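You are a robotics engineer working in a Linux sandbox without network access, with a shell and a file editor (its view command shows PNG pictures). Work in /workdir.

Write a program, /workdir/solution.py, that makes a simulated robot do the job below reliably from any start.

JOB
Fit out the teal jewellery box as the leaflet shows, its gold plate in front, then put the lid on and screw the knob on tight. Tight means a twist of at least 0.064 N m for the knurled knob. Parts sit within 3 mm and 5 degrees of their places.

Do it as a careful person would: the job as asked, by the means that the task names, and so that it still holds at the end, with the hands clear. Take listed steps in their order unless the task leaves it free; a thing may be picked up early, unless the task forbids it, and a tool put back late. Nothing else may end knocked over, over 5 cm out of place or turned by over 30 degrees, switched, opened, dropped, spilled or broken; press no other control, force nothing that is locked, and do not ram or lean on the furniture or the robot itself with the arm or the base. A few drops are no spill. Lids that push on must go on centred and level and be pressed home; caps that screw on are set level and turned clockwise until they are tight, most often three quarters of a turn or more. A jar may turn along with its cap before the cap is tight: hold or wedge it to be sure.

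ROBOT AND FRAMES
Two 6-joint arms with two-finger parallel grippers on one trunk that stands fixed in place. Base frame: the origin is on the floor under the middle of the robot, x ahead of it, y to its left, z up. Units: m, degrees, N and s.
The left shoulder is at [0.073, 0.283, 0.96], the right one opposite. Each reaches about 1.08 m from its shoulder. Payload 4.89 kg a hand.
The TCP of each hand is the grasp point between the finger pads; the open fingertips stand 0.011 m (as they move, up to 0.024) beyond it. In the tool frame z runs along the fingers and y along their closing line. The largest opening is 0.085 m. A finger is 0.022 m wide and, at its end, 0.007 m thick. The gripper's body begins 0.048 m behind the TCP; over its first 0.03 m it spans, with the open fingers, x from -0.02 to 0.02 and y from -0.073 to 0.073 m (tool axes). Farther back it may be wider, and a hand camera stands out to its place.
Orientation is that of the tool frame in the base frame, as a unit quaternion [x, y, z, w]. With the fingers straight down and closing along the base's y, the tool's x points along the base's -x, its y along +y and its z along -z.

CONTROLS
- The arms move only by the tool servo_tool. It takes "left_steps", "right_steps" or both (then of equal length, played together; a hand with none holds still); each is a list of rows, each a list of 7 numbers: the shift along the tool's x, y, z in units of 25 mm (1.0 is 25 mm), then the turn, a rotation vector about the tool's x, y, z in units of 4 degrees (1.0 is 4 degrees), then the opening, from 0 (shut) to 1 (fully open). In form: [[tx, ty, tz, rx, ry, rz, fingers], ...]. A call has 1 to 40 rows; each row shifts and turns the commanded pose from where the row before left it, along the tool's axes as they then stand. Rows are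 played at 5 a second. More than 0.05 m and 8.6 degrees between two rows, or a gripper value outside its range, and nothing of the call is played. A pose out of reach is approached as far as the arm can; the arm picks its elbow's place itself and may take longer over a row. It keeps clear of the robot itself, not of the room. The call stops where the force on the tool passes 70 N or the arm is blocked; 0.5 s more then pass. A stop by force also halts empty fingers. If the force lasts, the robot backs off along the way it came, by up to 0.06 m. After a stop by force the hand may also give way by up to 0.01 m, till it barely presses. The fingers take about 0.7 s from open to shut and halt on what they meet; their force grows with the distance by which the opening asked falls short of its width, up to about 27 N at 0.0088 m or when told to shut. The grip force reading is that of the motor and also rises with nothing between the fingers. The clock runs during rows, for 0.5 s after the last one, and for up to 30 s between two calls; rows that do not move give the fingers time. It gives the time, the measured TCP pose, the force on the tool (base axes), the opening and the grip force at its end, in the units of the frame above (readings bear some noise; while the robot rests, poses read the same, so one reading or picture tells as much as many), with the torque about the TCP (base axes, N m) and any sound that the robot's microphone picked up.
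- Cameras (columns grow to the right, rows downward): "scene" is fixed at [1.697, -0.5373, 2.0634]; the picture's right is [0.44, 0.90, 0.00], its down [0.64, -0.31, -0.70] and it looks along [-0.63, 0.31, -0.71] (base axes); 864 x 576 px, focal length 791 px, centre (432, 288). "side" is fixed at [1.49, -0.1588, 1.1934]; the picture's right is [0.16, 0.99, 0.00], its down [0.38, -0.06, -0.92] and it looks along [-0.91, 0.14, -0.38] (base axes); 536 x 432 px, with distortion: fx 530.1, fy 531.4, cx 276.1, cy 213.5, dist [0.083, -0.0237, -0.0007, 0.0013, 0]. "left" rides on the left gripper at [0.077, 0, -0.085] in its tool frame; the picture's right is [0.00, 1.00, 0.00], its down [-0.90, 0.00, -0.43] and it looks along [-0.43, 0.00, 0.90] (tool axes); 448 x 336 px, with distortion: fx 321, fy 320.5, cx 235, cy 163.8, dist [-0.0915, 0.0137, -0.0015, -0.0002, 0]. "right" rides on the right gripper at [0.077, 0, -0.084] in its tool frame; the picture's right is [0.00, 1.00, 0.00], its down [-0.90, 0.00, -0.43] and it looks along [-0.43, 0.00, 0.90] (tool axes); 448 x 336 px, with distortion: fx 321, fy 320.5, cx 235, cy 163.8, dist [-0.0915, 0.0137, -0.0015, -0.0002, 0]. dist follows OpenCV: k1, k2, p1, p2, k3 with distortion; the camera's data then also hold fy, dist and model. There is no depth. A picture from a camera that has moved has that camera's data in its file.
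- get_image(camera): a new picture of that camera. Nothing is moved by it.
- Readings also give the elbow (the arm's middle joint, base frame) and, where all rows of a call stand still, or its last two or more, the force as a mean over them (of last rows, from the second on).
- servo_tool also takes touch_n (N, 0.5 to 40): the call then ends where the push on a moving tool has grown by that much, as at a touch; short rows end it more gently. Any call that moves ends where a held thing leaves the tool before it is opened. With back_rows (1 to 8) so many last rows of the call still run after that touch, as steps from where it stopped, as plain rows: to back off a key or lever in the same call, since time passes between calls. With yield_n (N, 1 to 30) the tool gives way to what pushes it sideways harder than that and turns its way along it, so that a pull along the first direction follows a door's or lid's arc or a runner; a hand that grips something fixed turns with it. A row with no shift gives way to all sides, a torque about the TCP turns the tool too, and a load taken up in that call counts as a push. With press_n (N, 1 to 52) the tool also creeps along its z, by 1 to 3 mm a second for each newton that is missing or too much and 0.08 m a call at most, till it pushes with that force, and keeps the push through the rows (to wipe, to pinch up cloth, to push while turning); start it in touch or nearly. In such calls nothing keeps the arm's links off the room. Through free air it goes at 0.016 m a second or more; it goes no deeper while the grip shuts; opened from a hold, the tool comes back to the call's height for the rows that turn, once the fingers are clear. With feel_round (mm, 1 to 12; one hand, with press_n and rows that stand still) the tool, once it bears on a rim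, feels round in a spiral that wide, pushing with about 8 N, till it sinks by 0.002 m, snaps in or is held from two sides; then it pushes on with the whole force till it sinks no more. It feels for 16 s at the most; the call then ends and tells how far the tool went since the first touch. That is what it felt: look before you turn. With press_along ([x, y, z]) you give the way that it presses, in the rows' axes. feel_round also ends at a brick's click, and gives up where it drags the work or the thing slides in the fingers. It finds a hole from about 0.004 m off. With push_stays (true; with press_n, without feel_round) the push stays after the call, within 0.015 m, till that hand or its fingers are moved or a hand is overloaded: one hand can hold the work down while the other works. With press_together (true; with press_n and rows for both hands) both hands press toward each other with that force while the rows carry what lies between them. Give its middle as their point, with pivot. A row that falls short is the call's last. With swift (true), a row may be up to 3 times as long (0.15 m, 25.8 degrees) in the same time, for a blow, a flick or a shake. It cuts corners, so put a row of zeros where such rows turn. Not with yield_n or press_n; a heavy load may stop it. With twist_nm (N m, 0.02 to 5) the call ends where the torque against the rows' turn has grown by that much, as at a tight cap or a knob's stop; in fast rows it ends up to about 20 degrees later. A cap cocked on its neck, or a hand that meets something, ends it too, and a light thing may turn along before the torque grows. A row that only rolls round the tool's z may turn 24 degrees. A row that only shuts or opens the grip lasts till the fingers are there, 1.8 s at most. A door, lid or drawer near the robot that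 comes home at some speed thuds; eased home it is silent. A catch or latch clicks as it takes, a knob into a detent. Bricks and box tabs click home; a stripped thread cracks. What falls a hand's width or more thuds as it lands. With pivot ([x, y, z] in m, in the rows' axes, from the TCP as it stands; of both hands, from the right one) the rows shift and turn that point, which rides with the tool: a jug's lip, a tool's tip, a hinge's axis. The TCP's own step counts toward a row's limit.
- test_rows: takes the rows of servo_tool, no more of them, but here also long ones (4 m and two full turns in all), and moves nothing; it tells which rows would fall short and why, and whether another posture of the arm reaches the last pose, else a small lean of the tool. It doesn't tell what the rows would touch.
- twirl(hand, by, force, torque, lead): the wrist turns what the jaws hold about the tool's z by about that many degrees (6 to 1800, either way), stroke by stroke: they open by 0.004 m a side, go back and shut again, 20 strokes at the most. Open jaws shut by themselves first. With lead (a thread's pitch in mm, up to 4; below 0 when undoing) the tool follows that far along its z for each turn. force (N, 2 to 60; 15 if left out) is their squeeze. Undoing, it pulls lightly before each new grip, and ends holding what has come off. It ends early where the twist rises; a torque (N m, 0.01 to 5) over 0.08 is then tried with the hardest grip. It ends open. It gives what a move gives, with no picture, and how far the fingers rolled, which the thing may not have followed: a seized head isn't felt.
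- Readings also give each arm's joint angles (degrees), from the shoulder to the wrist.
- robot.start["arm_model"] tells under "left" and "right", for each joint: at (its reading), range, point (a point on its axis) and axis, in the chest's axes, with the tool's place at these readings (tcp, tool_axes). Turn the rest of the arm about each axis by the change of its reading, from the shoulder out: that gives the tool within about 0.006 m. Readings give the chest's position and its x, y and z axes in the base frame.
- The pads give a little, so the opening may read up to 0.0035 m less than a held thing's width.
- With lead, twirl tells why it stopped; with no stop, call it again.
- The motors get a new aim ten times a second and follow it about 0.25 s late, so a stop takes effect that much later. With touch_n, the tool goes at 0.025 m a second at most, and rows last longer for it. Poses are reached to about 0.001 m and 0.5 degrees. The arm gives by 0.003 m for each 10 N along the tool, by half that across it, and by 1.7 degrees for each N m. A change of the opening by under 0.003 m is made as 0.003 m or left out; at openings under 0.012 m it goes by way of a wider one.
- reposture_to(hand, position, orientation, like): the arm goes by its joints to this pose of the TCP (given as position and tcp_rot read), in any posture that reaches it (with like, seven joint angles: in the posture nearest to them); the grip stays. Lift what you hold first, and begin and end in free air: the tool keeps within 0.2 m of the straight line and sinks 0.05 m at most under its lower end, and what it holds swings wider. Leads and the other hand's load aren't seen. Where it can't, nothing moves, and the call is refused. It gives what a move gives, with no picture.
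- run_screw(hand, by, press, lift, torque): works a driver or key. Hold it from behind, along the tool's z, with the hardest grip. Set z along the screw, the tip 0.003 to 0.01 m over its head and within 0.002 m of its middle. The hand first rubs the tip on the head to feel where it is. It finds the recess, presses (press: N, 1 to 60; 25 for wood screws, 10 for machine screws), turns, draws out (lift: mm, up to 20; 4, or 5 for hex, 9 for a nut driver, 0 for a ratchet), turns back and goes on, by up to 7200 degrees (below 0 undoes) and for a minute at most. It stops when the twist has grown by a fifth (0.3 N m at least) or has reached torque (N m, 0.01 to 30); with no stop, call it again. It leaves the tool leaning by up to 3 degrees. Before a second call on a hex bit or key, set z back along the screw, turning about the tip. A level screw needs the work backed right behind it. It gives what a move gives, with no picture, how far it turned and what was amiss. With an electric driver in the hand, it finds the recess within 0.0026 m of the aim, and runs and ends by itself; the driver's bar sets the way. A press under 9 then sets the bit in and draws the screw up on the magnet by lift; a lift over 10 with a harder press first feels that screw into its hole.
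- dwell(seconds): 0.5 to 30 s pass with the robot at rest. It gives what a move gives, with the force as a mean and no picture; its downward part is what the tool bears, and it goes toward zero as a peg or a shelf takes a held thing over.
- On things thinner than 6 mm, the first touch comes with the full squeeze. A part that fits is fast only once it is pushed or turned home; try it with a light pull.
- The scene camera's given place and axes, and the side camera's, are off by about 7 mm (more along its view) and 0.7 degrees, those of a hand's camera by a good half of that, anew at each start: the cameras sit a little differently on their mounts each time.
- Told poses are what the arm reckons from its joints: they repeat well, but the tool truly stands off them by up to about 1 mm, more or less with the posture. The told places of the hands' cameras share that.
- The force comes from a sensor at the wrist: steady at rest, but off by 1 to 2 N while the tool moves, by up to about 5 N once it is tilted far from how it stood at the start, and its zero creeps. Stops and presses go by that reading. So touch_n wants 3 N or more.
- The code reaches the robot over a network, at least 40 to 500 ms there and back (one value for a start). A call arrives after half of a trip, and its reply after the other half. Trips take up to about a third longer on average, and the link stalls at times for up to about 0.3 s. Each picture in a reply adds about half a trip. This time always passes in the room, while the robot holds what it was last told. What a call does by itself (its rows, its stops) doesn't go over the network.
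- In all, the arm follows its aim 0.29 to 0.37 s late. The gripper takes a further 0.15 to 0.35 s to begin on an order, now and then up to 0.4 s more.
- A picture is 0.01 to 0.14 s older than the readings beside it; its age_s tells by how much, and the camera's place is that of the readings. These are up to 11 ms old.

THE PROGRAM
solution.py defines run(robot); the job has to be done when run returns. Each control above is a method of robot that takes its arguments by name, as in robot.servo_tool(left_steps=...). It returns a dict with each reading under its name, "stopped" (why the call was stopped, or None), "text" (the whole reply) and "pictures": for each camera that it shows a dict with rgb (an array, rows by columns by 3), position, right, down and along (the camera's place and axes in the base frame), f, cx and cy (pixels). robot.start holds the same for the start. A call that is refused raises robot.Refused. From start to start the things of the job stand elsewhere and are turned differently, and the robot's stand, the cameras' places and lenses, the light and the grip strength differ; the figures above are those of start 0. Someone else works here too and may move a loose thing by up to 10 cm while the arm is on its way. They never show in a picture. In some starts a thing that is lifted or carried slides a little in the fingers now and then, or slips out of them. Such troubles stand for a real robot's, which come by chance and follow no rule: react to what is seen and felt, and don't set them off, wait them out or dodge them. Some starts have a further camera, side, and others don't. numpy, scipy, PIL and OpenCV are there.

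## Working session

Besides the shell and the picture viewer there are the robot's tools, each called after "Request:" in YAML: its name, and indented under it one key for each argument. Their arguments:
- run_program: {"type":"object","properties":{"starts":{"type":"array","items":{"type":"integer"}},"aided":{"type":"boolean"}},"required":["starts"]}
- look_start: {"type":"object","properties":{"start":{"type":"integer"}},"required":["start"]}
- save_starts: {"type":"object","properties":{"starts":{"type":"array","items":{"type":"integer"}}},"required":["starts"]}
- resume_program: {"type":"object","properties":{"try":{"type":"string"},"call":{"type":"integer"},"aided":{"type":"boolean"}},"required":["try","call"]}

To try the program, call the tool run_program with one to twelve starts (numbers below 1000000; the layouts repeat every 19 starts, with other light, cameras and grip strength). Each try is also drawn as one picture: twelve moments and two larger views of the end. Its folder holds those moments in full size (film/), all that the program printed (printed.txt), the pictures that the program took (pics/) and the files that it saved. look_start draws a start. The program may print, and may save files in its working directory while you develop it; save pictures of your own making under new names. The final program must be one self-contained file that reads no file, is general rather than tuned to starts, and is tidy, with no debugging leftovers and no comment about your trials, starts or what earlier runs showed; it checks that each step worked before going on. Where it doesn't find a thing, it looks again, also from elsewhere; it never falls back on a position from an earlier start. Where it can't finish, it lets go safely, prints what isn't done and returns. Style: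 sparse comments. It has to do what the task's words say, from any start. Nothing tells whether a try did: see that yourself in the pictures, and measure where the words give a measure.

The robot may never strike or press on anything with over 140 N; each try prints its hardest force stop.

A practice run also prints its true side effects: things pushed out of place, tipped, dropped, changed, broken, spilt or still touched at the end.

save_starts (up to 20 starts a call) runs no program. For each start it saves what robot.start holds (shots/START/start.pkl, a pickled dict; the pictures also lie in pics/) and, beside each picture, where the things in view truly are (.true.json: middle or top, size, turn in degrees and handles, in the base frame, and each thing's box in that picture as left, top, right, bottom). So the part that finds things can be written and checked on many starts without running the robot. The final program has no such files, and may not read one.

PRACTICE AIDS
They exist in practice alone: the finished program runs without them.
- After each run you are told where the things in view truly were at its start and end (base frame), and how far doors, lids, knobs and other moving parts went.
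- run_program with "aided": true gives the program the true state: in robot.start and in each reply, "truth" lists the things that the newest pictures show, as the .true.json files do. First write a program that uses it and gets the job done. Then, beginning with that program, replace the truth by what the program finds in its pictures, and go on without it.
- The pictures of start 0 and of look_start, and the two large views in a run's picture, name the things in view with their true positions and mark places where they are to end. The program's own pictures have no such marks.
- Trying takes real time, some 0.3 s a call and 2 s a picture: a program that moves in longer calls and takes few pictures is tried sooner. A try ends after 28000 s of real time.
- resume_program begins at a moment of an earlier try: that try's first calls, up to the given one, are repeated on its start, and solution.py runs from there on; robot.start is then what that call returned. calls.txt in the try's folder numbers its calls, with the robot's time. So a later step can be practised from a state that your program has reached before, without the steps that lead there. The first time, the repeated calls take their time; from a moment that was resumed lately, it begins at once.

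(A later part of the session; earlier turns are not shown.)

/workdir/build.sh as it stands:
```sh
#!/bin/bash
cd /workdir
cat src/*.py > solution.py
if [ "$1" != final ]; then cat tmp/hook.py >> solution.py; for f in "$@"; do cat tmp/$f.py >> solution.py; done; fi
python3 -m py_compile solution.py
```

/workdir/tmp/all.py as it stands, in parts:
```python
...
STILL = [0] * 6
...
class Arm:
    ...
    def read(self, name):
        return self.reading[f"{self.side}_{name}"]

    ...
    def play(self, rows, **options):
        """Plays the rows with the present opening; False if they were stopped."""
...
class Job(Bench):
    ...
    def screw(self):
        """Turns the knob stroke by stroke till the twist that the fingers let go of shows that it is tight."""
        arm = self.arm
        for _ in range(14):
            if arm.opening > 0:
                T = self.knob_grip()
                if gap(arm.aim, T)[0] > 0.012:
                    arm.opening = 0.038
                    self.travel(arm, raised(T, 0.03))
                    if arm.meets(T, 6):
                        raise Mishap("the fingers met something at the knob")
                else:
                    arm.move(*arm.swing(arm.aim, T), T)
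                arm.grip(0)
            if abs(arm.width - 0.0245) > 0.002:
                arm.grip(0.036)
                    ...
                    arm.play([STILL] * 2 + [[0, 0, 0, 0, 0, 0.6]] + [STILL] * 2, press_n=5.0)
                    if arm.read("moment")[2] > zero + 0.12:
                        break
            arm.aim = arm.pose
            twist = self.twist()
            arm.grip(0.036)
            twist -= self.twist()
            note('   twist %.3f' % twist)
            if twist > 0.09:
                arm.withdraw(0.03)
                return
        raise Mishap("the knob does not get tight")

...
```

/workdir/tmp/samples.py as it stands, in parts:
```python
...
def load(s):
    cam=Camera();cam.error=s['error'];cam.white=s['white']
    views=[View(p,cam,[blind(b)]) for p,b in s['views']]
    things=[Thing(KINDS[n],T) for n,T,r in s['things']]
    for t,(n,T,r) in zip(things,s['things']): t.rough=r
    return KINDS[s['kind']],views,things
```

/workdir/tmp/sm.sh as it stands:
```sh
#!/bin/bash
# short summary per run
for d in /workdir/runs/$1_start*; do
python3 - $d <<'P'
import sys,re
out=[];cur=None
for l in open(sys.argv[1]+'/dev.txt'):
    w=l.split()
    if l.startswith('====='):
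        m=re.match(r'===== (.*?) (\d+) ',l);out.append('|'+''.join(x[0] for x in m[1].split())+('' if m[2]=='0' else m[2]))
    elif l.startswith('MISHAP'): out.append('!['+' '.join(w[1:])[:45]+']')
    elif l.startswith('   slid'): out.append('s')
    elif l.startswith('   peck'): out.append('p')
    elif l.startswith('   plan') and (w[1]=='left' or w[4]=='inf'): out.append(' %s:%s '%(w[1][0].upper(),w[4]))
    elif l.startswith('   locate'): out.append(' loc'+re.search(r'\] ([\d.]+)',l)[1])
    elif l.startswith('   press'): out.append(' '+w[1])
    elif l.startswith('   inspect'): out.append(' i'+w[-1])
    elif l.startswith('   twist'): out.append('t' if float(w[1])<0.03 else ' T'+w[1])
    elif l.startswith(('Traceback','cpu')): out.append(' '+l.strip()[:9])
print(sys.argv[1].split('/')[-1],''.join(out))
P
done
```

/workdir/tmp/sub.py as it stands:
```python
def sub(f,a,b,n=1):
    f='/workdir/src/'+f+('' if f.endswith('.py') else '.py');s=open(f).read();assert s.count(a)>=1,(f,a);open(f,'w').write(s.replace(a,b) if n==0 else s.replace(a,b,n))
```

Request:
run_program:
  starts: [40,41,42,43,45,46,49,50,53,54,55,56]
  aided: true

```text
start 40: the program ran to its end; ended at 753 s after 354 calls; force stops 0; side effects: none; picture: runs/028_start40/film.png
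truly, at the start (base frame, m): teal jewellery box middle [0.631, 0.049, 0.756], turned -2.0 degrees; long divider middle [0.376, 0.15, 0.761], turned 0.0 degrees; short divider middle [0.376, 0.076, 0.761], turned 0.0 degrees; short divider middle [0.376, 0.113, 0.761], turned 0.0 degrees; ring pad middle [0.474, -0.024, 0.758], turned 66.0 degrees; ring pad middle [0.961, -0.102, 0.758], turned 76.0 degrees; watch pillow middle [0.801, -0.092, 0.758], turned -131.0 degrees; earring pad middle [0.39, -0.142, 0.758], turned -154.0 degrees; teal box lid middle [0.864, 0.094, 0.763], turned 2.0 degrees; knurled knob middle [0.662, -0.076, 0.749], turned 101.0 degrees; leaflet middle [0.549, 0.315, 0.873], turned -9.0 degrees; divider rack middle [0.376, 0.113, 0.749], turned 0.0 degrees
truly, at the end (base frame, m): teal jewellery box middle [0.631, 0.048, 0.756], turned -2.0 degrees; long divider middle [0.631, 0.048, 0.758], turned -2.0 degrees; short divider middle [0.604, 0.049, 0.758], turned -92.0 degrees; short divider middle [0.659, 0.047, 0.758], turned -92.0 degrees; ring pad middle [0.577, 0.078, 0.763], turned -3.0 degrees; ring pad middle [0.575, 0.023, 0.763], turned 178.0 degrees; watch pillow middle [0.631, 0.02, 0.763], turned 178.0 degrees; earring pad middle [0.687, 0.075, 0.763], turned 178.0 degrees; teal box lid middle [0.632, 0.048, 0.781], turned -2.0 degrees; knurled knob middle [0.632, 0.048, 0.809], turned 30.0 degrees
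truly, parts that move: red gift tray left inner wall turns from 90 (shut) to 0 (open) degrees: 0 at the start, 0 to 0 on the way, 0 at the end; red gift tray left wall top turns from 90 (shut) to 0 (open) degrees: 0 at the start, 0 to 0 on the way, 0 at the end; red gift tray left front ear turns from 90 (shut) to 0 (open) degrees: 0 at the start, 0 to 0 on the way, 0 at the end; red gift tray left outer wall turns from 90 (shut) to 0 (open) degrees: 0 at the start, 0 to 0 on the way, 0 at the end

start 41: the program ran to its end; ended at 634 s after 303 calls; force stops 0; side effects: none; picture: runs/028_start41/film.png
truly, at the start (base frame, m): teal jewellery box middle [0.614, 0.106, 0.756], turned 7.0 degrees; long divider middle [0.401, 0.205, 0.761], turned -29.0 degrees; short divider middle [0.365, 0.141, 0.761], turned -29.0 degrees; short divider middle [0.383, 0.173, 0.761], turned -29.0 degrees; ring pad middle [0.376, -0.095, 0.758], turned -76.0 degrees; ring pad middle [0.947, -0.041, 0.758], turned 103.0 degrees; watch pillow middle [0.78, -0.118, 0.758], turned 100.0 degrees; earring pad middle [0.686, -0.108, 0.758], turned 44.0 degrees; teal box lid middle [0.87, 0.153, 0.763], turned 158.0 degrees; knurled knob middle [0.655, -0.036, 0.749], turned 45.0 degrees; leaflet middle [0.614, 0.395, 0.873], turned 0.0 degrees
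truly, at the end (base frame, m): teal jewellery box middle [0.614, 0.107, 0.756], turned 7.0 degrees; long divider middle [0.613, 0.107, 0.758], turned -173.0 degrees; short divider middle [0.585, 0.104, 0.758], turned -83.0 degrees; short divider middle [0.641, 0.111, 0.758], turned -83.0 degrees; ring pad middle [0.555, 0.127, 0.763], turned 8.0 degrees; ring pad middle [0.562, 0.073, 0.763], turned -173.0 degrees; watch pillow middle [0.616, 0.08, 0.763], turned 8.0 degrees; earring pad middle [0.665, 0.141, 0.763], turned 8.0 degrees; teal box lid middle [0.614, 0.108, 0.781], turned -173.0 degrees; knurled knob middle [0.614, 0.108, 0.809], turned 28.0 degrees
truly, parts that move: red gift tray left inner wall turns from 90 (shut) to 0 (open) degrees: 0 at the start, 0 to 0 on the way, 0 at the end; red gift tray left back ear turns from 90 (shut) to 0 (open) degrees: 0 at the start, 0 to 0 on the way, 0 at the end; red gift tray left wall top turns from 90 (shut) to 0 (open) degrees: 0 at the start, 0 to 0 on the way, 0 at the end; red gift tray left front ear turns from 90 (shut) to 0 (open) degrees: 0 at the start, 0 to 0 on the way, 0 at the end; red gift tray left outer wall turns from 90 (shut) to 0 (open) degrees: 0 at the start, 0 to 0 on the way, 0 at the end

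start 42: the program ran to its end; ended at 769 s after 300 calls; force stops 0; side effects: none; picture: runs/028_start42/film.png
truly, at the start (base frame, m): teal jewellery box middle [0.648, 0.017, 0.756], turned -91.0 degrees; long divider middle [0.41, 0.083, 0.761], turned 23.0 degrees; short divider middle [0.439, 0.015, 0.761], turned 23.0 degrees; short divider middle [0.424, 0.049, 0.761], turned 23.0 degrees; ring pad middle [0.515, -0.207, 0.758], turned 23.0 degrees; ring pad middle [0.82, -0.206, 0.758], turned 145.0 degrees; watch pillow middle [0.907, -0.112, 0.758], turned -27.0 degrees; earring pad middle [0.708, -0.193, 0.758], turned -106.0 degrees; teal box lid middle [0.825, 0.034, 0.763], turned -87.0 degrees; knurled knob middle [0.798, -0.102, 0.749], turned 100.0 degrees; leaflet middle [0.67, 0.306, 0.873], turned 0.0 degrees; divider rack middle [0.424, 0.049, 0.749], turned 23.0 degrees
truly, at the end (base frame, m): teal jewellery box middle [0.647, 0.016, 0.756], turned -91.0 degrees; long divider middle [0.647, 0.016, 0.758], turned 89.0 degrees; short divider middle [0.647, 0.044, 0.758], turned -1.0 degrees; short divider middle [0.646, -0.012, 0.758], turned 0.0 degrees; ring pad middle [0.676, 0.073, 0.763], turned 89.0 degrees; ring pad middle [0.62, 0.072, 0.763], turned -91.0 degrees; watch pillow middle [0.618, 0.017, 0.763], turned -91.0 degrees; earring pad middle [0.673, -0.04, 0.763], turned -91.0 degrees; teal box lid middle [0.647, 0.017, 0.781], turned -91.0 degrees; knurled knob middle [0.647, 0.017, 0.809], turned 15.0 degrees
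truly, parts that move: red gift tray left inner wall turns from 90 (shut) to 0 (open) degrees: 0 at the start, 0 to 0 on the way, 0 at the end; red gift tray left wall top turns from 90 (shut) to 0 (open) degrees: 0 at the start, 0 to 0 on the way, 0 at the end

start 43: the program ran to its end; ended at 638 s after 301 calls; force stops 0; side effects: none; picture: runs/028_start43/film.png
truly, at the start (base frame, m): teal jewellery box middle [0.602, 0.058, 0.756], turned 78.0 degrees; long divider middle [0.409, 0.236, 0.761], turned 9.0 degrees; short divider middle [0.42, 0.163, 0.761], turned 9.0 degrees; short divider middle [0.414, 0.199, 0.761], turned 9.0 degrees; ring pad middle [0.664, -0.118, 0.758], turned -105.0 degrees; ring pad middle [0.931, -0.104, 0.758], turned -107.0 degrees; watch pillow middle [0.628, 0.214, 0.758], turned 167.0 degrees; earring pad middle [0.427, 0.057, 0.758], turned 121.0 degrees; teal box lid middle [0.867, 0.082, 0.763], turned -165.0 degrees; knurled knob middle [0.757, -0.085, 0.749], turned 55.0 degrees; leaflet middle [0.707, 0.39, 0.873], turned 3.0 degrees; divider rack middle [0.414, 0.199, 0.749], turned 9.0 degrees
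truly, at the end (base frame, m): teal jewellery box middle [0.605, 0.057, 0.756], turned 78.0 degrees; long divider middle [0.605, 0.056, 0.758], turned 78.0 degrees; short divider middle [0.599, 0.029, 0.758], turned 168.0 degrees; short divider middle [0.61, 0.084, 0.758], turned 169.0 degrees; ring pad middle [0.566, 0.009, 0.763], turned -102.0 degrees; ring pad middle [0.62, -0.003, 0.763], turned -102.0 degrees; watch pillow middle [0.631, 0.05, 0.763], turned 78.0 degrees; earring pad middle [0.589, 0.116, 0.763], turned 79.0 degrees; teal box lid middle [0.605, 0.056, 0.781], turned -102.0 degrees; knurled knob middle [0.605, 0.056, 0.809], turned 26.0 degrees
truly, parts that move: red gift tray left inner wall turns from 90 (shut) to 0 (open) degrees: 0 at the start, 0 to 0 on the way, 0 at the end; red gift tray left front ear turns from 90 (shut) to 0 (open) degrees: 0 at the start, 0 to 0 on the way, 0 at the end; red gift tray left wall top turns from 90 (shut) to 0 (open) degrees: 0 at the start, 0 to 0 on the way, 0 at the end; red gift tray left outer wall turns from 90 (shut) to 0 (open) degrees: 0 at the start, 0 to 0 on the way, 0 at the end

start 45: the program ran to its end; ended at 732 s after 299 calls; force stops 0; side effects: none; picture: runs/028_start45/film.png
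truly, at the start (base frame, m): teal jewellery box middle [0.666, 0.125, 0.756], turned 110.0 degrees; long divider middle [0.442, 0.197, 0.761], turned 9.0 degrees; short divider middle [0.453, 0.124, 0.761], turned 9.0 degrees; short divider middle [0.447, 0.161, 0.761], turned 9.0 degrees; ring pad middle [0.417, -0.09, 0.758], turned 159.0 degrees; ring pad middle [0.925, -0.059, 0.758], turned 161.0 degrees; watch pillow middle [0.757, -0.038, 0.758], turned 16.0 degrees; earring pad middle [0.535, -0.089, 0.758], turned 103.0 degrees; teal box lid middle [0.939, 0.085, 0.763], turned -20.0 degrees; knurled knob middle [0.788, -0.101, 0.749], turned -145.0 degrees; leaflet middle [0.736, 0.393, 0.873], turned -2.0 degrees; divider rack middle [0.447, 0.161, 0.749], turned 9.0 degrees
truly, at the end (base frame, m): teal jewellery box middle [0.666, 0.124, 0.756], turned 109.0 degrees; long divider middle [0.667, 0.124, 0.758], turned 109.0 degrees; short divider middle [0.676, 0.098, 0.758], turned 19.0 degrees; short divider middle [0.658, 0.15, 0.758], turned 19.0 degrees; ring pad middle [0.659, 0.062, 0.763], turned 110.0 degrees; ring pad middle [0.711, 0.081, 0.763], turned 109.0 degrees; watch pillow middle [0.694, 0.133, 0.763], turned 109.0 degrees; earring pad middle [0.622, 0.167, 0.763], turned 109.0 degrees; teal box lid middle [0.666, 0.124, 0.781], turned 109.0 degrees; knurled knob middle [0.666, 0.124, 0.809], turned 151.0 degrees
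truly, parts that move: red gift tray left inner wall turns from 90 (shut) to 0 (open) degrees: 0 at the start, 0 to 0 on the way, 0 at the end; red gift tray left outer wall turns from 90 (shut) to 0 (open) degrees: 0 at the start, 0 to 0 on the way, 0 at the end; red gift tray left back ear turns from 90 (shut) to 0 (open) degrees: 0 at the start, 0 to 0 on the way, 0 at the end; red gift tray left front ear turns from 90 (shut) to 0 (open) degrees: 0 at the start, 0 to 0 on the way, 0 at the end

start 46: the program ran to its end; ended at 802 s after 325 calls; force stops 0; side effects: none; picture: runs/028_start46/film.png
truly, at the start (base frame, m): teal jewellery box middle [0.668, 0.023, 0.756], turned 3.0 degrees; long divider middle [0.47, -0.037, 0.761], turned -18.0 degrees; short divider middle [0.448, -0.108, 0.761], turned -18.0 degrees; short divider middle [0.459, -0.073, 0.761], turned -18.0 degrees; ring pad middle [0.354, 0.049, 0.758], turned 116.0 degrees; ring pad middle [0.689, -0.115, 0.758], turned 60.0 degrees; watch pillow middle [0.905, -0.126, 0.758], turned -126.0 degrees; earring pad middle [0.515, -0.201, 0.758], turned 162.0 degrees; teal box lid middle [0.915, 0.061, 0.763], turned -180.0 degrees; knurled knob middle [0.831, -0.05, 0.749], turned -39.0 degrees; leaflet middle [0.623, 0.243, 0.873], turned 1.0 degrees; divider rack middle [0.459, -0.073, 0.749], turned -18.0 degrees
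truly, at the end (base frame, m): teal jewellery box middle [0.669, 0.021, 0.756], turned 2.0 degrees; long divider middle [0.669, 0.021, 0.758], turned -178.0 degrees; short divider middle [0.642, 0.02, 0.758], turned -89.0 degrees; short divider middle [0.697, 0.022, 0.758], turned -87.0 degrees; ring pad middle [0.614, 0.046, 0.763], turned -178.0 degrees; ring pad middle [0.615, -0.01, 0.763], turned 2.0 degrees; watch pillow middle [0.67, -0.007, 0.763], turned -179.0 degrees; earring pad middle [0.724, 0.051, 0.763], turned -178.0 degrees; teal box lid middle [0.669, 0.022, 0.781], turned -178.0 degrees; knurled knob middle [0.669, 0.022, 0.809], turned -68.0 degrees
truly, parts that move: red gift tray left inner wall turns from 90 (shut) to 0 (open) degrees: 0 at the start, 0 to 0 on the way, 0 at the end; red gift tray left wall top turns from 90 (shut) to 0 (open) degrees: 0 at the start, 0 to 0 on the way, 0 at the end

start 49: the program ran to its end; ended at 776 s after 360 calls; force stops 0; side effects: none; picture: runs/028_start49/film.png
truly, at the start (base frame, m): teal jewellery box middle [0.62, 0.015, 0.756], turned 4.0 degrees; long divider middle [0.366, 0.144, 0.761], turned 10.0 degrees; short divider middle [0.38, 0.072, 0.761], turned 10.0 degrees; short divider middle [0.373, 0.108, 0.761], turned 10.0 degrees; ring pad middle [0.378, -0.058, 0.758], turned -166.0 degrees; ring pad middle [0.868, 0.103, 0.758], turned -45.0 degrees; watch pillow middle [1.015, -0.08, 0.758], turned 94.0 degrees; earring pad middle [0.473, -0.07, 0.758], turned -27.0 degrees; teal box lid middle [0.805, -0.047, 0.763], turned -88.0 degrees; knurled knob middle [0.7, -0.128, 0.749], turned 141.0 degrees; leaflet middle [0.722, 0.348, 0.873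], turned -5.0 degrees; divider rack middle [0.373, 0.108, 0.749], turned 10.0 degrees
truly, at the end (base frame, m): teal jewellery box middle [0.619, 0.014, 0.756], turned 3.0 degrees; long divider middle [0.62, 0.014, 0.758], turned 3.0 degrees; short divider middle [0.592, 0.013, 0.758], turned 93.0 degrees; short divider middle [0.647, 0.016, 0.758], turned 93.0 degrees; ring pad middle [0.563, 0.039, 0.763], turned -177.0 degrees; ring pad middle [0.565, -0.017, 0.763], turned 3.0 degrees; watch pillow middle [0.62, -0.013, 0.763], turned 3.0 degrees; earring pad middle [0.674, 0.045, 0.763], turned 3.0 degrees; teal box lid middle [0.62, 0.014, 0.781], turned -177.0 degrees; knurled knob middle [0.62, 0.014, 0.809], turned 113.0 degrees
truly, parts that move: red gift tray left inner wall turns from 90 (shut) to 0 (open) degrees: 0 at the start, 0 to 0 on the way, 0 at the end; red gift tray left wall top turns from 90 (shut) to 0 (open) degrees: 0 at the start, 0 to 0 on the way, 0 at the end; red gift tray left front ear turns from 90 (shut) to 0 (open) degrees: 0 at the start, 0 to 0 on the way, 0 at the end; red gift tray left outer wall turns from 90 (shut) to 0 (open) degrees: 0 at the start, 0 to 0 on the way, 0 at the end; red gift tray front wall turns from 90 (shut) to 0 (open) degrees: 0 at the start, 0 to 0 on the way, 0 at the end

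start 50: the program ran to its end; ended at 614 s after 300 calls; force stops 0; side effects: none; picture: runs/028_start50/film.png
truly, at the start (base frame, m): teal jewellery box middle [0.616, 0.037, 0.756], turned -158.0 degrees; long divider middle [0.371, 0.102, 0.761], turned -18.0 degrees; short divider middle [0.348, 0.032, 0.761], turned -18.0 degrees; short divider middle [0.359, 0.067, 0.761], turned -18.0 degrees; ring pad middle [0.384, -0.183, 0.758], turned -139.0 degrees; ring pad middle [0.963, -0.106, 0.758], turned 83.0 degrees; watch pillow middle [0.572, -0.165, 0.758], turned -89.0 degrees; earring pad middle [0.342, -0.066, 0.758], turned 8.0 degrees; teal box lid middle [0.848, 0.04, 0.763], turned 4.0 degrees; knurled knob middle [0.659, -0.2, 0.749], turned -112.0 degrees; leaflet middle [0.632, 0.271, 0.873], turned 3.0 degrees; divider rack middle [0.359, 0.067, 0.749], turned -18.0 degrees
truly, at the end (base frame, m): teal jewellery box middle [0.618, 0.038, 0.756], turned -159.0 degrees; long divider middle [0.618, 0.038, 0.758], turned -158.0 degrees; short divider middle [0.644, 0.049, 0.758], turned -68.0 degrees; short divider middle [0.592, 0.028, 0.758], turned -68.0 degrees; ring pad middle [0.68, 0.034, 0.763], turned -158.0 degrees; ring pad middle [0.659, 0.085, 0.763], turned -158.0 degrees; watch pillow middle [0.608, 0.065, 0.763], turned -157.0 degrees; earring pad middle [0.578, -0.008, 0.763], turned 22.0 degrees; teal box lid middle [0.617, 0.038, 0.781], turned 21.0 degrees; knurled knob middle [0.617, 0.038, 0.809], turned -168.0 degrees

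start 53: the program ran to its end; ended at 639 s after 323 calls; force stops 0; side effects: none; picture: runs/028_start53/film.png
truly, at the start (base frame, m): teal jewellery box middle [0.645, 0.125, 0.756], turned 0.0 degrees; long divider middle [0.425, 0.139, 0.761], turned -21.0 degrees; short divider middle [0.398, 0.07, 0.761], turned -21.0 degrees; short divider middle [0.412, 0.105, 0.761], turned -21.0 degrees; ring pad middle [0.532, 0.252, 0.758], turned 65.0 degrees; ring pad middle [0.932, 0.106, 0.758], turned -89.0 degrees; watch pillow middle [0.829, 0.03, 0.758], turned -84.0 degrees; earring pad middle [0.392, -0.055, 0.758], turned 10.0 degrees; teal box lid middle [0.868, 0.249, 0.763], turned 1.0 degrees; knurled knob middle [0.65, -0.03, 0.749], turned -24.0 degrees; leaflet middle [0.726, 0.438, 0.873], turned -1.0 degrees; divider rack middle [0.412, 0.105, 0.749], turned -21.0 degrees
truly, at the end (base frame, m): teal jewellery box middle [0.625, 0.067, 0.756], turned 2.0 degrees; long divider middle [0.625, 0.067, 0.758], turned -178.0 degrees; short divider middle [0.597, 0.066, 0.758], turned -88.0 degrees; short divider middle [0.653, 0.068, 0.758], turned -88.0 degrees; ring pad middle [0.568, 0.094, 0.763], turned 2.0 degrees; ring pad middle [0.569, 0.038, 0.763], turned 2.0 degrees; watch pillow middle [0.626, 0.038, 0.763], turned -179.0 degrees; earring pad middle [0.68, 0.097, 0.763], turned 2.0 degrees; teal box lid middle [0.625, 0.067, 0.781], turned 2.0 degrees; knurled knob middle [0.625, 0.067, 0.809], turned -79.0 degrees
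truly, parts that move: red gift tray left inner wall turns from 90 (shut) to 0 (open) degrees: 0 at the start, 0 to 0 on the way, 0 at the end; red gift tray left outer wall turns from 90 (shut) to 0 (open) degrees: 0 at the start, 0 to 0 on the way, 0 at the end; red gift tray left front ear turns from 90 (shut) to 0 (open) degrees: 0 at the start, 0 to 0 on the way, 0 at the end; red gift tray left back ear turns from 90 (shut) to 0 (open) degrees: 0 at the start, 0 to 0 on the way, 0 at the end

start 54: the program ran to its end; ended at 680 s after 330 calls; force stops 0; side effects: none; picture: runs/028_start54/film.png
truly, at the start (base frame, m): teal jewellery box middle [0.668, 0.126, 0.756], turned 163.0 degrees; long divider middle [0.452, 0.165, 0.761], turned -6.0 degrees; short divider middle [0.444, 0.091, 0.761], turned -6.0 degrees; short divider middle [0.448, 0.128, 0.761], turned -6.0 degrees; ring pad middle [0.356, -0.018, 0.758], turned 122.0 degrees; ring pad middle [0.636, -0.108, 0.758], turned 17.0 degrees; watch pillow middle [0.563, -0.027, 0.758], turned 60.0 degrees; earring pad middle [0.44, -0.053, 0.758], turned 116.0 degrees; teal box lid middle [0.947, 0.081, 0.763], turned 24.0 degrees; knurled knob middle [0.795, -0.07, 0.749], turned 84.0 degrees; leaflet middle [0.656, 0.369, 0.873], turned -2.0 degrees; divider rack middle [0.448, 0.128, 0.749], turned -6.0 degrees
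truly, at the end (base frame, m): teal jewellery box middle [0.67, 0.124, 0.756], turned 163.0 degrees; long divider middle [0.669, 0.124, 0.758], turned -17.0 degrees; short divider middle [0.696, 0.116, 0.758], turned -107.0 degrees; short divider middle [0.643, 0.132, 0.758], turned -107.0 degrees; ring pad middle [0.714, 0.081, 0.763], turned 164.0 degrees; ring pad middle [0.73, 0.135, 0.763], turned -17.0 degrees; watch pillow middle [0.678, 0.15, 0.763], turned 164.0 degrees; earring pad middle [0.608, 0.113, 0.763], turned 73.0 degrees; teal box lid middle [0.67, 0.124, 0.781], turned 163.0 degrees; knurled knob middle [0.67, 0.124, 0.809], turned 73.0 degrees
truly, parts that move: red gift tray left inner wall turns from 90 (shut) to 0 (open) degrees: 0 at the start, 0 to 0 on the way, 0 at the end; red gift tray left wall top turns from 90 (shut) to 0 (open) degrees: 0 at the start, 0 to 0 on the way, 0 at the end; red gift tray left outer wall turns from 90 (shut) to 0 (open) degrees: 0 at the start, 0 to 0 on the way, 0 at the end; red gift tray left back ear turns from 90 (shut) to 0 (open) degrees: 0 at the start, 0 to 0 on the way, 0 at the end

start 55: the program ran to its end; ended at 682 s after 317 calls; force stops 0; side effects: none; picture: runs/028_start55/film.png
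truly, at the start (base frame, m): teal jewellery box middle [0.67, -0.045, 0.756], turned 1.0 degrees; long divider middle [0.4, 0.049, 0.761], turned 18.0 degrees; short divider middle [0.423, -0.022, 0.761], turned 18.0 degrees; short divider middle [0.412, 0.014, 0.761], turned 18.0 degrees; ring pad middle [0.535, -0.194, 0.758], turned -173.0 degrees; ring pad middle [0.929, -0.214, 0.758], turned -55.0 degrees; watch pillow middle [0.697, -0.258, 0.758], turned -66.0 degrees; earring pad middle [0.428, -0.229, 0.758], turned 62.0 degrees; teal box lid middle [0.903, 0.004, 0.763], turned -40.0 degrees; knurled knob middle [0.766, -0.215, 0.749], turned -78.0 degrees; leaflet middle [0.668, 0.238, 0.873], turned 3.0 degrees; divider rack middle [0.412, 0.014, 0.749], turned 18.0 degrees
truly, at the end (base frame, m): teal jewellery box middle [0.671, -0.046, 0.756], turned 1.0 degrees; long divider middle [0.671, -0.046, 0.758], turned 1.0 degrees; short divider middle [0.643, -0.046, 0.758], turned 91.0 degrees; short divider middle [0.699, -0.046, 0.758], turned 92.0 degrees; ring pad middle [0.616, -0.075, 0.763], turned -178.0 degrees; ring pad middle [0.614, -0.02, 0.763], turned 1.0 degrees; watch pillow middle [0.673, -0.074, 0.763], turned -178.0 degrees; earring pad middle [0.725, -0.016, 0.763], turned 91.0 degrees; teal box lid middle [0.671, -0.046, 0.781], turned -179.0 degrees; knurled knob middle [0.671, -0.046, 0.809], turned -95.0 degrees
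truly, parts that move: red gift tray left inner wall turns from 90 (shut) to 0 (open) degrees: 0 at the start, 0 to 0 on the way, 0 at the end

start 56: the program ran to its end; ended at 689 s after 327 calls; force stops 0; side effects: none; picture: runs/028_start56/film.png
truly, at the start (base frame, m): teal jewellery box middle [0.624, 0.045, 0.756], turned 14.0 degrees; long divider middle [0.37, 0.171, 0.761], turned 9.0 degrees; short divider middle [0.381, 0.098, 0.761], turned 9.0 degrees; short divider middle [0.376, 0.134, 0.761], turned 9.0 degrees; ring pad middle [0.26, -0.018, 0.758], turned -107.0 degrees; ring pad middle [0.626, -0.149, 0.758], turned 47.0 degrees; watch pillow middle [0.922, -0.061, 0.758], turned 40.0 degrees; earring pad middle [0.35, -0.006, 0.758], turned 70.0 degrees; teal box lid middle [0.886, 0.097, 0.763], turned 23.0 degrees; knurled knob middle [0.768, -0.081, 0.749], turned 159.0 degrees; leaflet middle [0.656, 0.317, 0.873], turned 0.0 degrees
truly, at the end (base frame, m): teal jewellery box middle [0.625, 0.043, 0.756], turned 14.0 degrees; long divider middle [0.624, 0.043, 0.758], turned 14.0 degrees; short divider middle [0.597, 0.036, 0.758], turned 103.0 degrees; short divider middle [0.652, 0.05, 0.758], turned 104.0 degrees; ring pad middle [0.563, 0.056, 0.763], turned -167.0 degrees; ring pad middle [0.577, 0.003, 0.763], turned 13.0 degrees; watch pillow middle [0.631, 0.016, 0.763], turned 14.0 degrees; earring pad middle [0.672, 0.083, 0.763], turned 104.0 degrees; teal box lid middle [0.625, 0.043, 0.781], turned 14.0 degrees; knurled knob middle [0.625, 0.043, 0.809], turned 109.0 degrees
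truly, parts that move: red gift tray left inner wall turns from 90 (shut) to 0 (open) degrees: 0 at the start, 0 to 0 on the way, 0 at the end; red gift tray left wall top turns from 90 (shut) to 0 (open) degrees: 0 at the start, 0 to 0 on the way, 0 at the end; red gift tray left front ear turns from 90 (shut) to 0 (open) degrees: 0 at the start, 0 to 0 on the way, 0 at the end; red gift tray left outer wall turns from 90 (shut) to 0 (open) degrees: 0 at the start, 0 to 0 on the way, 0 at the end; red gift tray left back ear turns from 90 (shut) to 0 (open) degrees: 0 at the start, 0 to 0 on the way, 0 at the end
```

```bash
cd /workdir && bash tmp/sm.sh 028 && ls runs/028_start40 && cat runs/028_start40/printed.txt | head
```

```text
028_start40 |ld 0.5s 0.2 i0.9|sds 0.1 i0.59|sds 0.2 i0.59|rp![the ring pad is not where it was]|rp1 loc0.96 loc0.96p -0.0 i0.96|rpp -0.0 i0.96|wpp -0.5 i0.59|ep![the earring pad has slipped out]|ep1 loc0.91 loc0.9p -0.3 i0.93|lp -0.5 i0.92|ktttttt T0.110 0.4 cpu 39.17
028_start41 |ld 1.3s -0.3 i0.78|sds -0.4 i0.57|sds -0.1 i0.56|rpp -0.2 i0.96|rpp -0.3 i0.96|wpp -0.5 i0.32|epp 0.0 i0.89|lpp -0.6 i0.89|ktttttt T0.100 -0.1 cpu 15.73
028_start42 |ld 0.5s -0.1 i0.76|sds -0.4 i0.58|sds -0.1 i0.59|rpp -0.1 i0.95|rpp -0.2 i0.93|wpp -0.7 i0.63|epp -0.3 i0.92|lp -0.6 i0.9|ktttttt T0.120 -0.2 cpu 14.86
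028_start43 |ld 0.9s 0.0 i0.85|sds 0.2 i0.59|sds 0.0 i0.59|rpp 0.2 i0.94|rpp 0.4 i0.95|wpp -0.6 i0.32|epp -0.1 i0.95|lp -0.4 i0.93|ktttttt T0.100 0.0 cpu 15.25
028_start45 |ld -0.8s 0.1 i0.89|sds -0.1 i0.58|sds 0.1 i0.57|rpp -0.0 i0.95|rpp -0.0 i0.97|wpp -0.7 i0.46|epp -0.0 i0.97|lp -0.4 i0.89|k T0.030ttttt T0.115 0.2 cpu 17.19
028_start46 |ld 0.4s -0.1 i0.94|sds -0.1 i0.59|sds -0.1 i0.59|rpp -0.1 i0.94|rpp -0.1 i0.96|wpp -0.5 i0.63|ep![the earring pad is not where it was]|ep1 loc0.92 loc0.95p 0.0 i0.92|lp -0.5 i0.9|ktttttt T0.275 0.0 cpu 24.99
028_start49 |ld 1.0ss 0.1 i0.88|sds -0.1 i0.59|sds -0.2 i0.59|rp![the ring pad has slipped out]|rp1 loc0.95p -0.0 i0.96|rppppp -0.0 i0.96|wp R:inf  loc0.91p -0.6 i0.61|epppppp -0.2 i0.92|lp -0.6 i0.92|ktttttt T0.115 0.2 cpu 34.59
028_start50 |ld 0.3s 0.0 i0.97|sds 0.0 i0.59|sds -0.1 i0.6|rpp 0.1 i0.94|rpp 0.1 i0.94|wpp -0.4 i0.36|epp 0.0 i0.93|lp -0.4 i0.91|ktttttt T0.115 0.3 cpu 14.93
028_start53 |ld 27.5![the box's floor was not felt]|ld1 loc0.86 0.5s 0.0 i0.75|sds 0.1 i0.56|sds 0.0 i0.56|rpp 0.1 i0.97|rppp 0.0 i0.98|wpp -0.5 i0.46|epp -0.1 i0.94|lp -0.5 i0.86|ktttttt T0.120 0.0 cpu 22.32
028_start54 |ld 0.6ssss -0.2 i0.78|sds -0.1 i0.57|sds 0.0 i0.56|rpp 0.0 i0.98|rpp -0.1 i0.98|wpp -0.6 i0.36|epp 0.0 i0.95|lp -0.5 i0.84|ktttttt T0.165 0.1 cpu 16.58
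028_start55 |ld 0.9s 0.1 i0.67|sds 0.1 i0.58|sds 0.2 i0.58|rpp 0.0 i0.94|rpp 0.0 i0.96|wp![the watch pillow is not where it was]|wp1 loc0.75p -0.6 i0.5|epp -0.2 i0.88|lp -0.4 i0.81|ktttttt T0.115 0.0 cpu 23.42
028_start56 |ld 0.1s -0.0 i0.92|sds -0.1 i0.59|sds -0.1 i0.6|rpp -0.1 i0.96|rpp -0.1 i0.95|wpp -0.6 i0.42|epp -0.1 i0.94|l![the lid has slipped out]|l1 loc0.75 loc0.76p -0.4 i0.92|ktttttt T0.110 0.1 cpu 20.97
calls.txt
dev.txt
film
film.png
log.pkl
pics
printed.txt
solution.py
```

View /workdir/runs/028_start49/film.png

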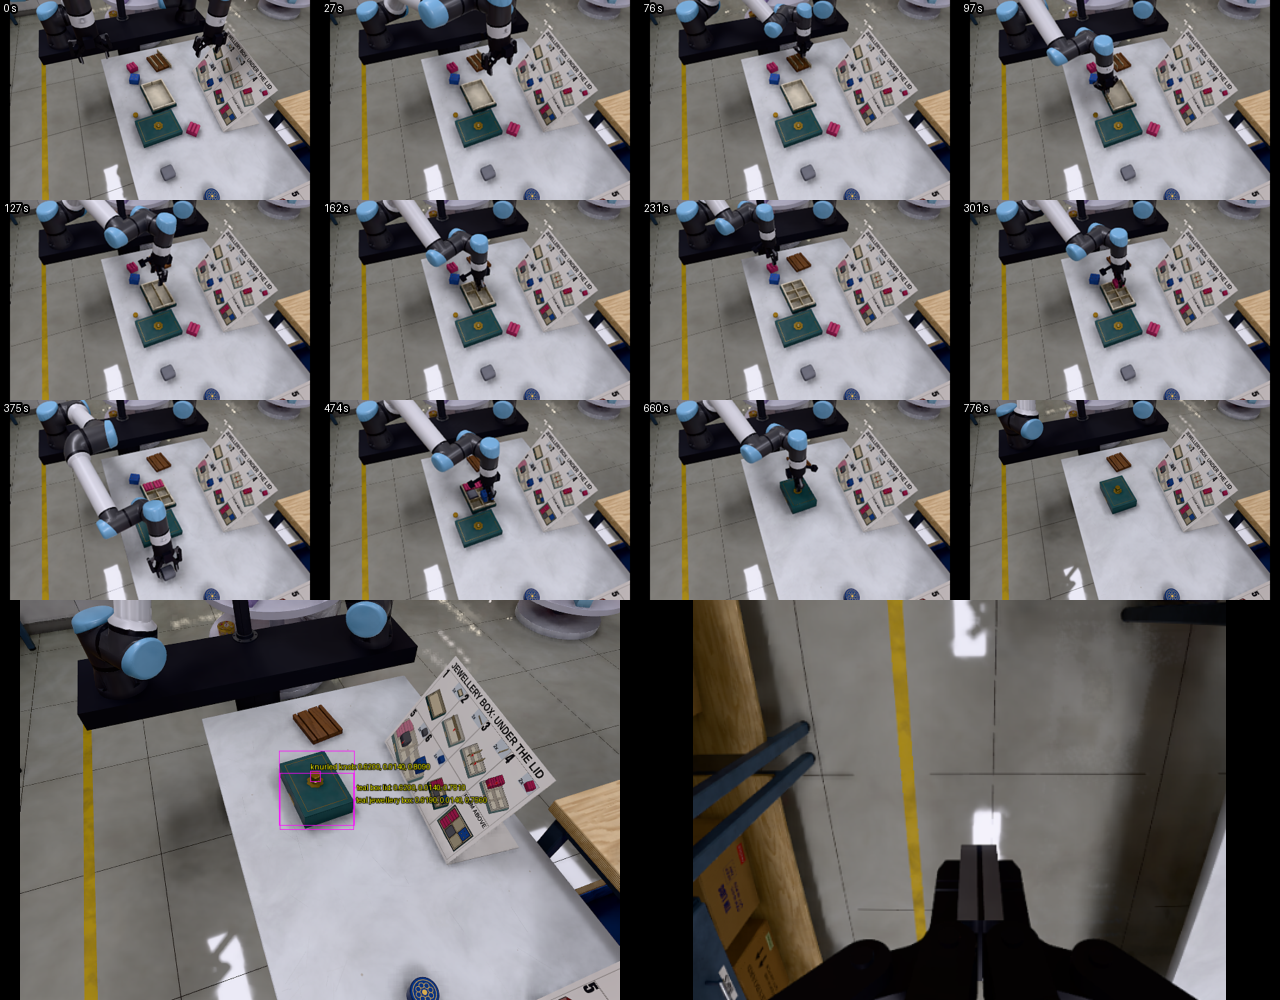

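```bash
cd /workdir && grep -ohE "(sound|heard|crack|thud|click)[^|]{0,50}" runs/028_*/dev.txt | sort | uniq -c | sort -rn | head; sed -n '/===== knob/,$p' runs/028_start46/dev.txt | grep -v "^      T" | cut -c1-210 | tail -22; python3 - <<'E'
import pickle
s,log=pickle.load(open('/workdir/runs/028_start46/log.pkl','rb'))
print(log[-1][2]['text']); print(log[-1][2].keys()); print(log[-1][2]['truth'][:3])
E
```

```text
#307 t=760.7 r servo n=40 {'press_n': 4.0, 'twist_nm': 0.07} [0.6688, 0.0214, 0.8285] F [-0.4, -0.4, 0.8] M [-0.01, 0.02, -0.1] w 0.024 40.9 stopped in row 18 (right hand): the torque grew by the amount asked; 
#308 t=762.8 r servo n=5 {'press_n': 5.0} [0.6688, 0.0214, 0.8285] F [-0.7, -0.2, 4.4] M [-0.09, 0.06, 0.1] w 0.024 40.7 
#309 t=764.8 r servo n=5 {'press_n': 5.0} [0.6688, 0.0214, 0.8285] F [-1.1, -0.4, 4.2] M [-0.06, 0.01, 0.12] w 0.024 40.6 
#310 t=766.9 r servo n=5 {'press_n': 5.0} [0.6688, 0.0214, 0.8285] F [-1.1, -0.4, 4.3] M [-0.07, -0.01, 0.13] w 0.024 40.6 
#311 t=768.9 r servo n=5 {'press_n': 5.0} [0.6688, 0.0214, 0.8284] F [-1.4, -0.8, 6.6] M [-0.06, 0.05, 0.13] w 0.024 40.6 
#312 t=771.0 r servo n=5 {'press_n': 5.0} [0.6688, 0.0214, 0.8284] F [-1.8, -0.9, 6.4] M [-0.04, 0.01, 0.12] w 0.024 40.5 
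#313 t=773.1 r servo n=5 {'press_n': 5.0} [0.669, 0.0216, 0.8284] F [-1.6, -1.0, 6.4] M [-0.02, -0.04, 0.31] w 0.0244 41.3 
#314 t=774.4 r servo n=1  [0.669, 0.0216, 0.8284] F [-1.7, -0.7, 6.6] M [-0.06, -0.05, 0.3] w 0.0244 40.6 
#315 t=775.6 r servo n=1  [0.669, 0.0216, 0.8284] F [-1.6, -0.6, 6.4] M [-0.08, -0.07, 0.26] w 0.0244 40.5 
#316 t=777.9 r servo n=2  [0.669, 0.0216, 0.8284] F [-0.3, 0.1, 0.1] M [-0.01, -0.06, 0.0] w 0.0364 0.0 
#317 t=779.1 r servo n=1  [0.669, 0.0216, 0.8284] F [-0.4, 0.3, 0.0] M [-0.03, -0.06, 0.01] w 0.0364 0.1 
#318 t=780.5 r servo n=1  [0.669, 0.0216, 0.8284] F [-0.2, 0.3, 0.1] M [-0.04, -0.04, 0.0] w 0.0364 0.1 
   twist 0.275
#319 t=782.7 r servo n=6  [0.6689, 0.0216, 0.856] F [-0.6, 0.0, 0.0] M [0.0, -0.09, 0.0] w 0.0364 0.0 
#320 t=784.6 r servo n=4  [0.6673, 0.02, 0.8707] F [0.0, 0.3, 0.1] M [-0.03, -0.02, 0.0] w 0.0 29.2 
#321 t=788.4 r servo n=16 {'touch_n': 8.0} [0.6675, 0.0204, 0.8423] F [-0.3, 0.0, 1.4] M [0.01, -0.09, 0.01] w 0.0 28.6 stopped in row 15 (right hand): the force on the tool changed by as much as was asked; the
   press 0.0
#322 t=789.9 r servo n=2  [0.6675, 0.0202, 0.8456] F [-0.1, 0.2, 0.1] M [-0.01, -0.03, 0.0] w 0.0 29.4 
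#323 t=791.6 r servo n=3  [0.6671, 0.0202, 0.8749] F [0.0, 0.1, -0.2] M [0.0, 0.0, 0.0] w 0.0 29.3 
#324 t=795.8 r servo n=16  [0.4595, -0.1201, 1.1593] F [0.2, 0.5, 0.8] M [-0.07, 0.02, -0.01] w 0.0 29.4 
#325 t=801.5 r servo n=23  [0.3594, -0.6198, 1.1592] F [0.1, 0.3, 0.7] M [-0.02, 0.02, 0.0] w 0.0 28.9 
cpu 24.995438847
time_s: 801.5
left_position: [0.3605, 0.6196, 1.1601]
left_tcp_rot: [0.001, 1.0, 0.0, 0.0]
left_ft_force: [1.1, -0.3, 0.0]
left_moment: [0.03, 0.15, -0.02]
left_grip_width: 0.0852
left_grasp_force: 0.1
left_joint angles: [-55.4, -21.3, 0.0, 104.5, 83.2, 90.0, -55.5]
left_elbow: [-0.022, 0.289, 1.356]
right_position: [0.3594, -0.6198, 1.1592]
right_tcp_rot: [-0.002, 1.0, 0.002, 0.0]
right_ft_force: [0.1, 0.3, 0.7]
right_moment: [-0.02, 0.02, 0.0]
right_grip_width: 0.0
right_grasp_force: 28.9
right_joint angles: [-55.6, -21.3, 0.0, 104.7, 83.1, 89.9, -55.8]
right_elbow: [-0.0221, -0.288, 1.3559]
right joints allow a turn about the tool's z of: [230.0, -120.0]
chest position: [0.0001, -0.0001, 0.96]
chest axes: [[1.0, 0.0, 0.0], [0.0, 1.0, 0.0], [0.0, 0.0, 1.0]]
dict_keys(['stopped', 'text', 'time_s', 'left_position', 'left_tcp_rot', 'left_ft_force', 'left_moment', 'left_grip_width', 'left_grasp_force', 'left_joint angles', 'left_elbow', 'right_position', 'right_tcp_rot', 'right_ft_force', 'right_moment', 'right_grip_width', 'right_grasp_force', 'right_joint angles', 'right_elbow', "right joints allow a turn about the tool's z of", 'chest position', 'chest axes', 'truth', 'pictures'])
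[{'name': 'teal jewellery box', 'centre': [0.669, 0.021, 0.756], 'size': [0.187, 0.131, 0.032], 'yaw': 2.0, 'tilt': 0, 'foot_top_z': [0.74, 0.772]}, {'name': 'long divider', 'centre': [0.669, 0.021, 0.758], 'size': [0.17, 0.004, 0.026], 'yaw': -178.0, 'tilt': 0, 'foot_top_z': [0.745, 0.771]}, {'name': 'short divider', 'centre': [0.642, 0.02, 0.758], 'size': [0.106, 0.004, 0.026], 'yaw': -89.0, 'tilt': 0, 'foot_top_z': [0.745, 0.771]}]
```

```bash
cd /workdir && cat > tmp/kn.py <<'E'
import pickle,sys,numpy as np
from scipy.spatial.transform import Rotation as R
for run in sys.argv[1:]:
    s,log=pickle.load(open(f'/workdir/runs/{run}/log.pkl','rb'))
    last=max(i for i,(k,a,o) in enumerate(log) if 'twist_nm' in a)
    out=[]
    for k,a,o in log[last-1:]:
        if o['right_grip_width']>0.03: break
        T={t['name']:t for t in o.get('truth',[])}
        M=R.from_quat(o['right_tcp_rot']).as_matrix()
        y=lambda n: T[n]['yaw'] if n in T else np.nan
        out.append('%.0f/%.0f/%.0f:%.2f'%(np.degrees(np.arctan2(M[1,0],M[0,0])),y('knurled knob'),y('teal box lid'),o['right_moment'][2]))
    print(run[4:],' '.join(out))
E
python3 tmp/kn.py $(cd runs; ls -d 028_*)
```

```text
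start40 -31/136/-2:0.03 -123/43/-2:-0.03 -125/42/-2:0.13 -127/39/-2:0.13 -130/37/-2:0.15 -132/35/-2:0.15 -134/32/-2:0.15 -137/30/-2:0.16 -137/30/-2:0.15 -137/30/-2:0.15
start41 -26/133/-173:0.02 -121/39/-173:-0.05 -123/37/-173:0.10 -125/35/-173:0.02 -128/34/-173:0.12 -130/32/-173:0.13 -133/30/-173:0.13 -135/28/-173:0.16 -135/28/-173:0.14 -135/28/-173:0.14
start42 -33/118/-91:-0.02 -126/26/-91:-0.08 -128/24/-91:0.07 -130/22/-91:0.07 -133/19/-91:0.09 -135/17/-91:0.08 -138/15/-91:0.12 -138/15/-91:0.12 -138/15/-91:0.11
start43 -29/133/-102:-0.01 -123/39/-102:-0.07 -125/37/-102:0.08 -127/35/-102:0.10 -130/32/-102:0.10 -132/30/-102:0.11 -134/28/-102:0.11 -137/26/-102:0.12 -137/25/-102:0.11 -137/25/-102:0.11
start45 -28/-103/109:0.00 -124/161/109:-0.08 -126/159/109:0.08 -129/156/109:0.11 -131/154/109:0.10 -134/151/109:0.13 -134/151/109:0.12 -134/151/109:0.12
start46 -34/41/-178:0.01 -130/-55/-177:-0.10 -132/-58/-177:0.10 -135/-60/-177:0.12 -137/-62/-177:0.13 -140/-65/-177:0.13 -142/-67/-177:0.12 -144/-68/-178:0.31 -144/-68/-178:0.30 -144/-68/-178:0.26
start49 -32/-138/-177:0.01 -129/125/-177:-0.06 -132/123/-177:0.10 -134/120/-177:0.11 -136/118/-177:0.12 -139/116/-177:0.13 -141/113/-177:0.14 -141/113/-177:0.14 -141/113/-177:0.12
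start50 -31/-67/21:0.00 -121/-157/22:-0.07 -122/-159/22:0.09 -125/-161/22:0.11 -127/-164/22:0.11 -129/-166/22:0.11 -132/-168/22:0.13 -132/-168/22:0.13 -132/-168/22:0.12
start53 -30/26/2:0.01 -123/-67/2:-0.09 -125/-69/2:0.09 -127/-71/2:0.10 -130/-74/2:0.11 -132/-76/2:0.12 -134/-79/2:0.13 -134/-79/2:0.12 -134/-79/2:0.12
start54 -28/-179/163:-0.01 -119/90/163:-0.08 -121/88/163:0.07 -123/86/163:0.08 -126/83/163:0.11 -128/81/163:0.11 -131/79/163:0.10 -133/76/163:0.11 -135/74/163:0.10 -138/73/163:0.17 -138/73/163:0.17 -138/73/163:0.15
start55 -38/7/-178:-0.03 -124/-79/-178:-0.07 -126/-81/-178:0.06 -129/-83/-178:0.06 -131/-86/-178:0.09 -133/-88/-178:0.09 -136/-90/-179:0.09 -138/-93/-179:0.09 -141/-95/-179:0.11 -141/-95/-179:0.10 -141/-95/-179:0.11
start56 -31/-148/14:-0.01 -124/118/14:-0.10 -126/116/14:0.08 -129/114/14:0.08 -131/111/14:0.09 -134/109/14:0.12 -134/109/14:0.11 -134/109/14:0.11
```

```bash
cd /workdir && python3 - <<'E'
exec(open('tmp/sub.py').read())
sub('f_job','''                for _ in range(14):
                    arm.play([STILL] * 2 + [[0, 0, 0, 0, 0, 0.6]] + [STILL] * 2, press_n=5.0)
                    if arm.read("moment")[2] > zero + 0.12:
                        break
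''','''                felt = [0]
                while len(felt) < 15 and sum(felt[-2:]) < 0.22:
                    arm.play([STILL] * 2 + [[0, 0, 0, 0, 0, 0.6]] + [STILL] * 2, press_n=5.0)
                    felt.append(arm.read("moment")[2] - zero)
''')
sub('f_job','if twist > 0.09:','if twist > 0.085:')
E
cat > tmp/ck.py <<'E'
import pickle,sys,glob,re,numpy as np
SEAT={'long divider':[(0,0,.758,0,180)],'short divider':[(-27.75,0,.758,90,180),(27.75,0,.758,90,180)],'ring pad':[(-55.5,27.75,.7635,0,180),(-55.5,-27.75,.7635,0,180)],
'watch pillow':[(0,-27.75,.7635,0,180)],'earring pad':[(55.5,27.75,.7635,0,90)],'teal box lid':[(0,0,.781,0,180)],'knurled knob':[(0,0,.809,0,1)]}
def check(things):
    b=next(t for t in things if t[0]=='teal jewellery box');a=np.radians(b[2]);R=np.array([[np.cos(a),np.sin(a)],[-np.sin(a),np.cos(a)]])
    worst=[0,0,0];bad=[];n=0;used=set()
    for name,c,yaw in things:
        if name not in SEAT: continue
        p=R@(np.array(c[:2])-b[1][:2])*1000
        s=min(SEAT[name],key=lambda s:np.hypot(*(p-s[:2])));used.add((name,s))
        e=[np.hypot(*(p-s[:2])),abs(c[2]-s[2])*1000,abs((yaw-b[2]-s[3]+s[4]/2)%s[4]-s[4]/2)]
        worst=np.maximum(worst,e)
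        if e[0]>3 or e[1]>1.6 or e[2]>5: bad.append((name,np.round(e,1).tolist()))
    return ('OK ' if not bad and len(used)==9 else 'BAD')+' xy %.1f z %.1f yaw %.0f n=%d '%(*worst,len(used))+str(bad or '')
if __name__=='__main__':
  if sys.argv[1].endswith('.txt'):
    for l in open(sys.argv[1]):
        if 'middle' in l: print(l.split(':')[0],check([(m[0].strip(),eval(m[1]),float(m[2])) for m in re.findall(r'([a-z ]+) middle (\[.*?\]), turned (-?[\d.]+)',l.split(':',1)[1])]))
  else:
    for d in sorted(glob.glob(f'/workdir/runs/{sys.argv[1]}_start*')):
        s,log=pickle.load(open(d+'/log.pkl','rb'))
        last={}
        for k,a,o in log:
            g={}
            for t in o.get('truth',[]): g.setdefault(t['name'],[]).append((t['name'],t['centre'],t.get('yaw',0)))
            last.update(g)
        snd=sorted({l for k,a,o in log for l in o['text'].split('\n') if re.search('crack|thud|click|sound|heard',l)})
        print(d.split('/')[-1],check(sum(last.values(),[])),[x[:60] for x in snd] or '')
E
python3 tmp/ck.py 028; ./build.sh
```

```text
028_start40 OK  xy 1.3 z 0.5 yaw 1 n=9  
028_start41 OK  xy 1.5 z 0.5 yaw 1 n=9  
028_start42 OK  xy 2.0 z 0.5 yaw 1 n=9  
028_start43 OK  xy 1.7 z 0.5 yaw 1 n=9  
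028_start45 OK  xy 1.8 z 0.5 yaw 1 n=9  
028_start46 OK  xy 1.6 z 0.5 yaw 1 n=9  
028_start49 OK  xy 1.1 z 0.5 yaw 0 n=9  
028_start50 OK  xy 2.0 z 0.5 yaw 2 n=9  
028_start53 OK  xy 1.6 z 0.5 yaw 1 n=9  
028_start54 OK  xy 1.4 z 0.5 yaw 1 n=9  
028_start55 OK  xy 1.6 z 0.5 yaw 1 n=9  
028_start56 OK  xy 1.5 z 0.5 yaw 1 n=9  
```

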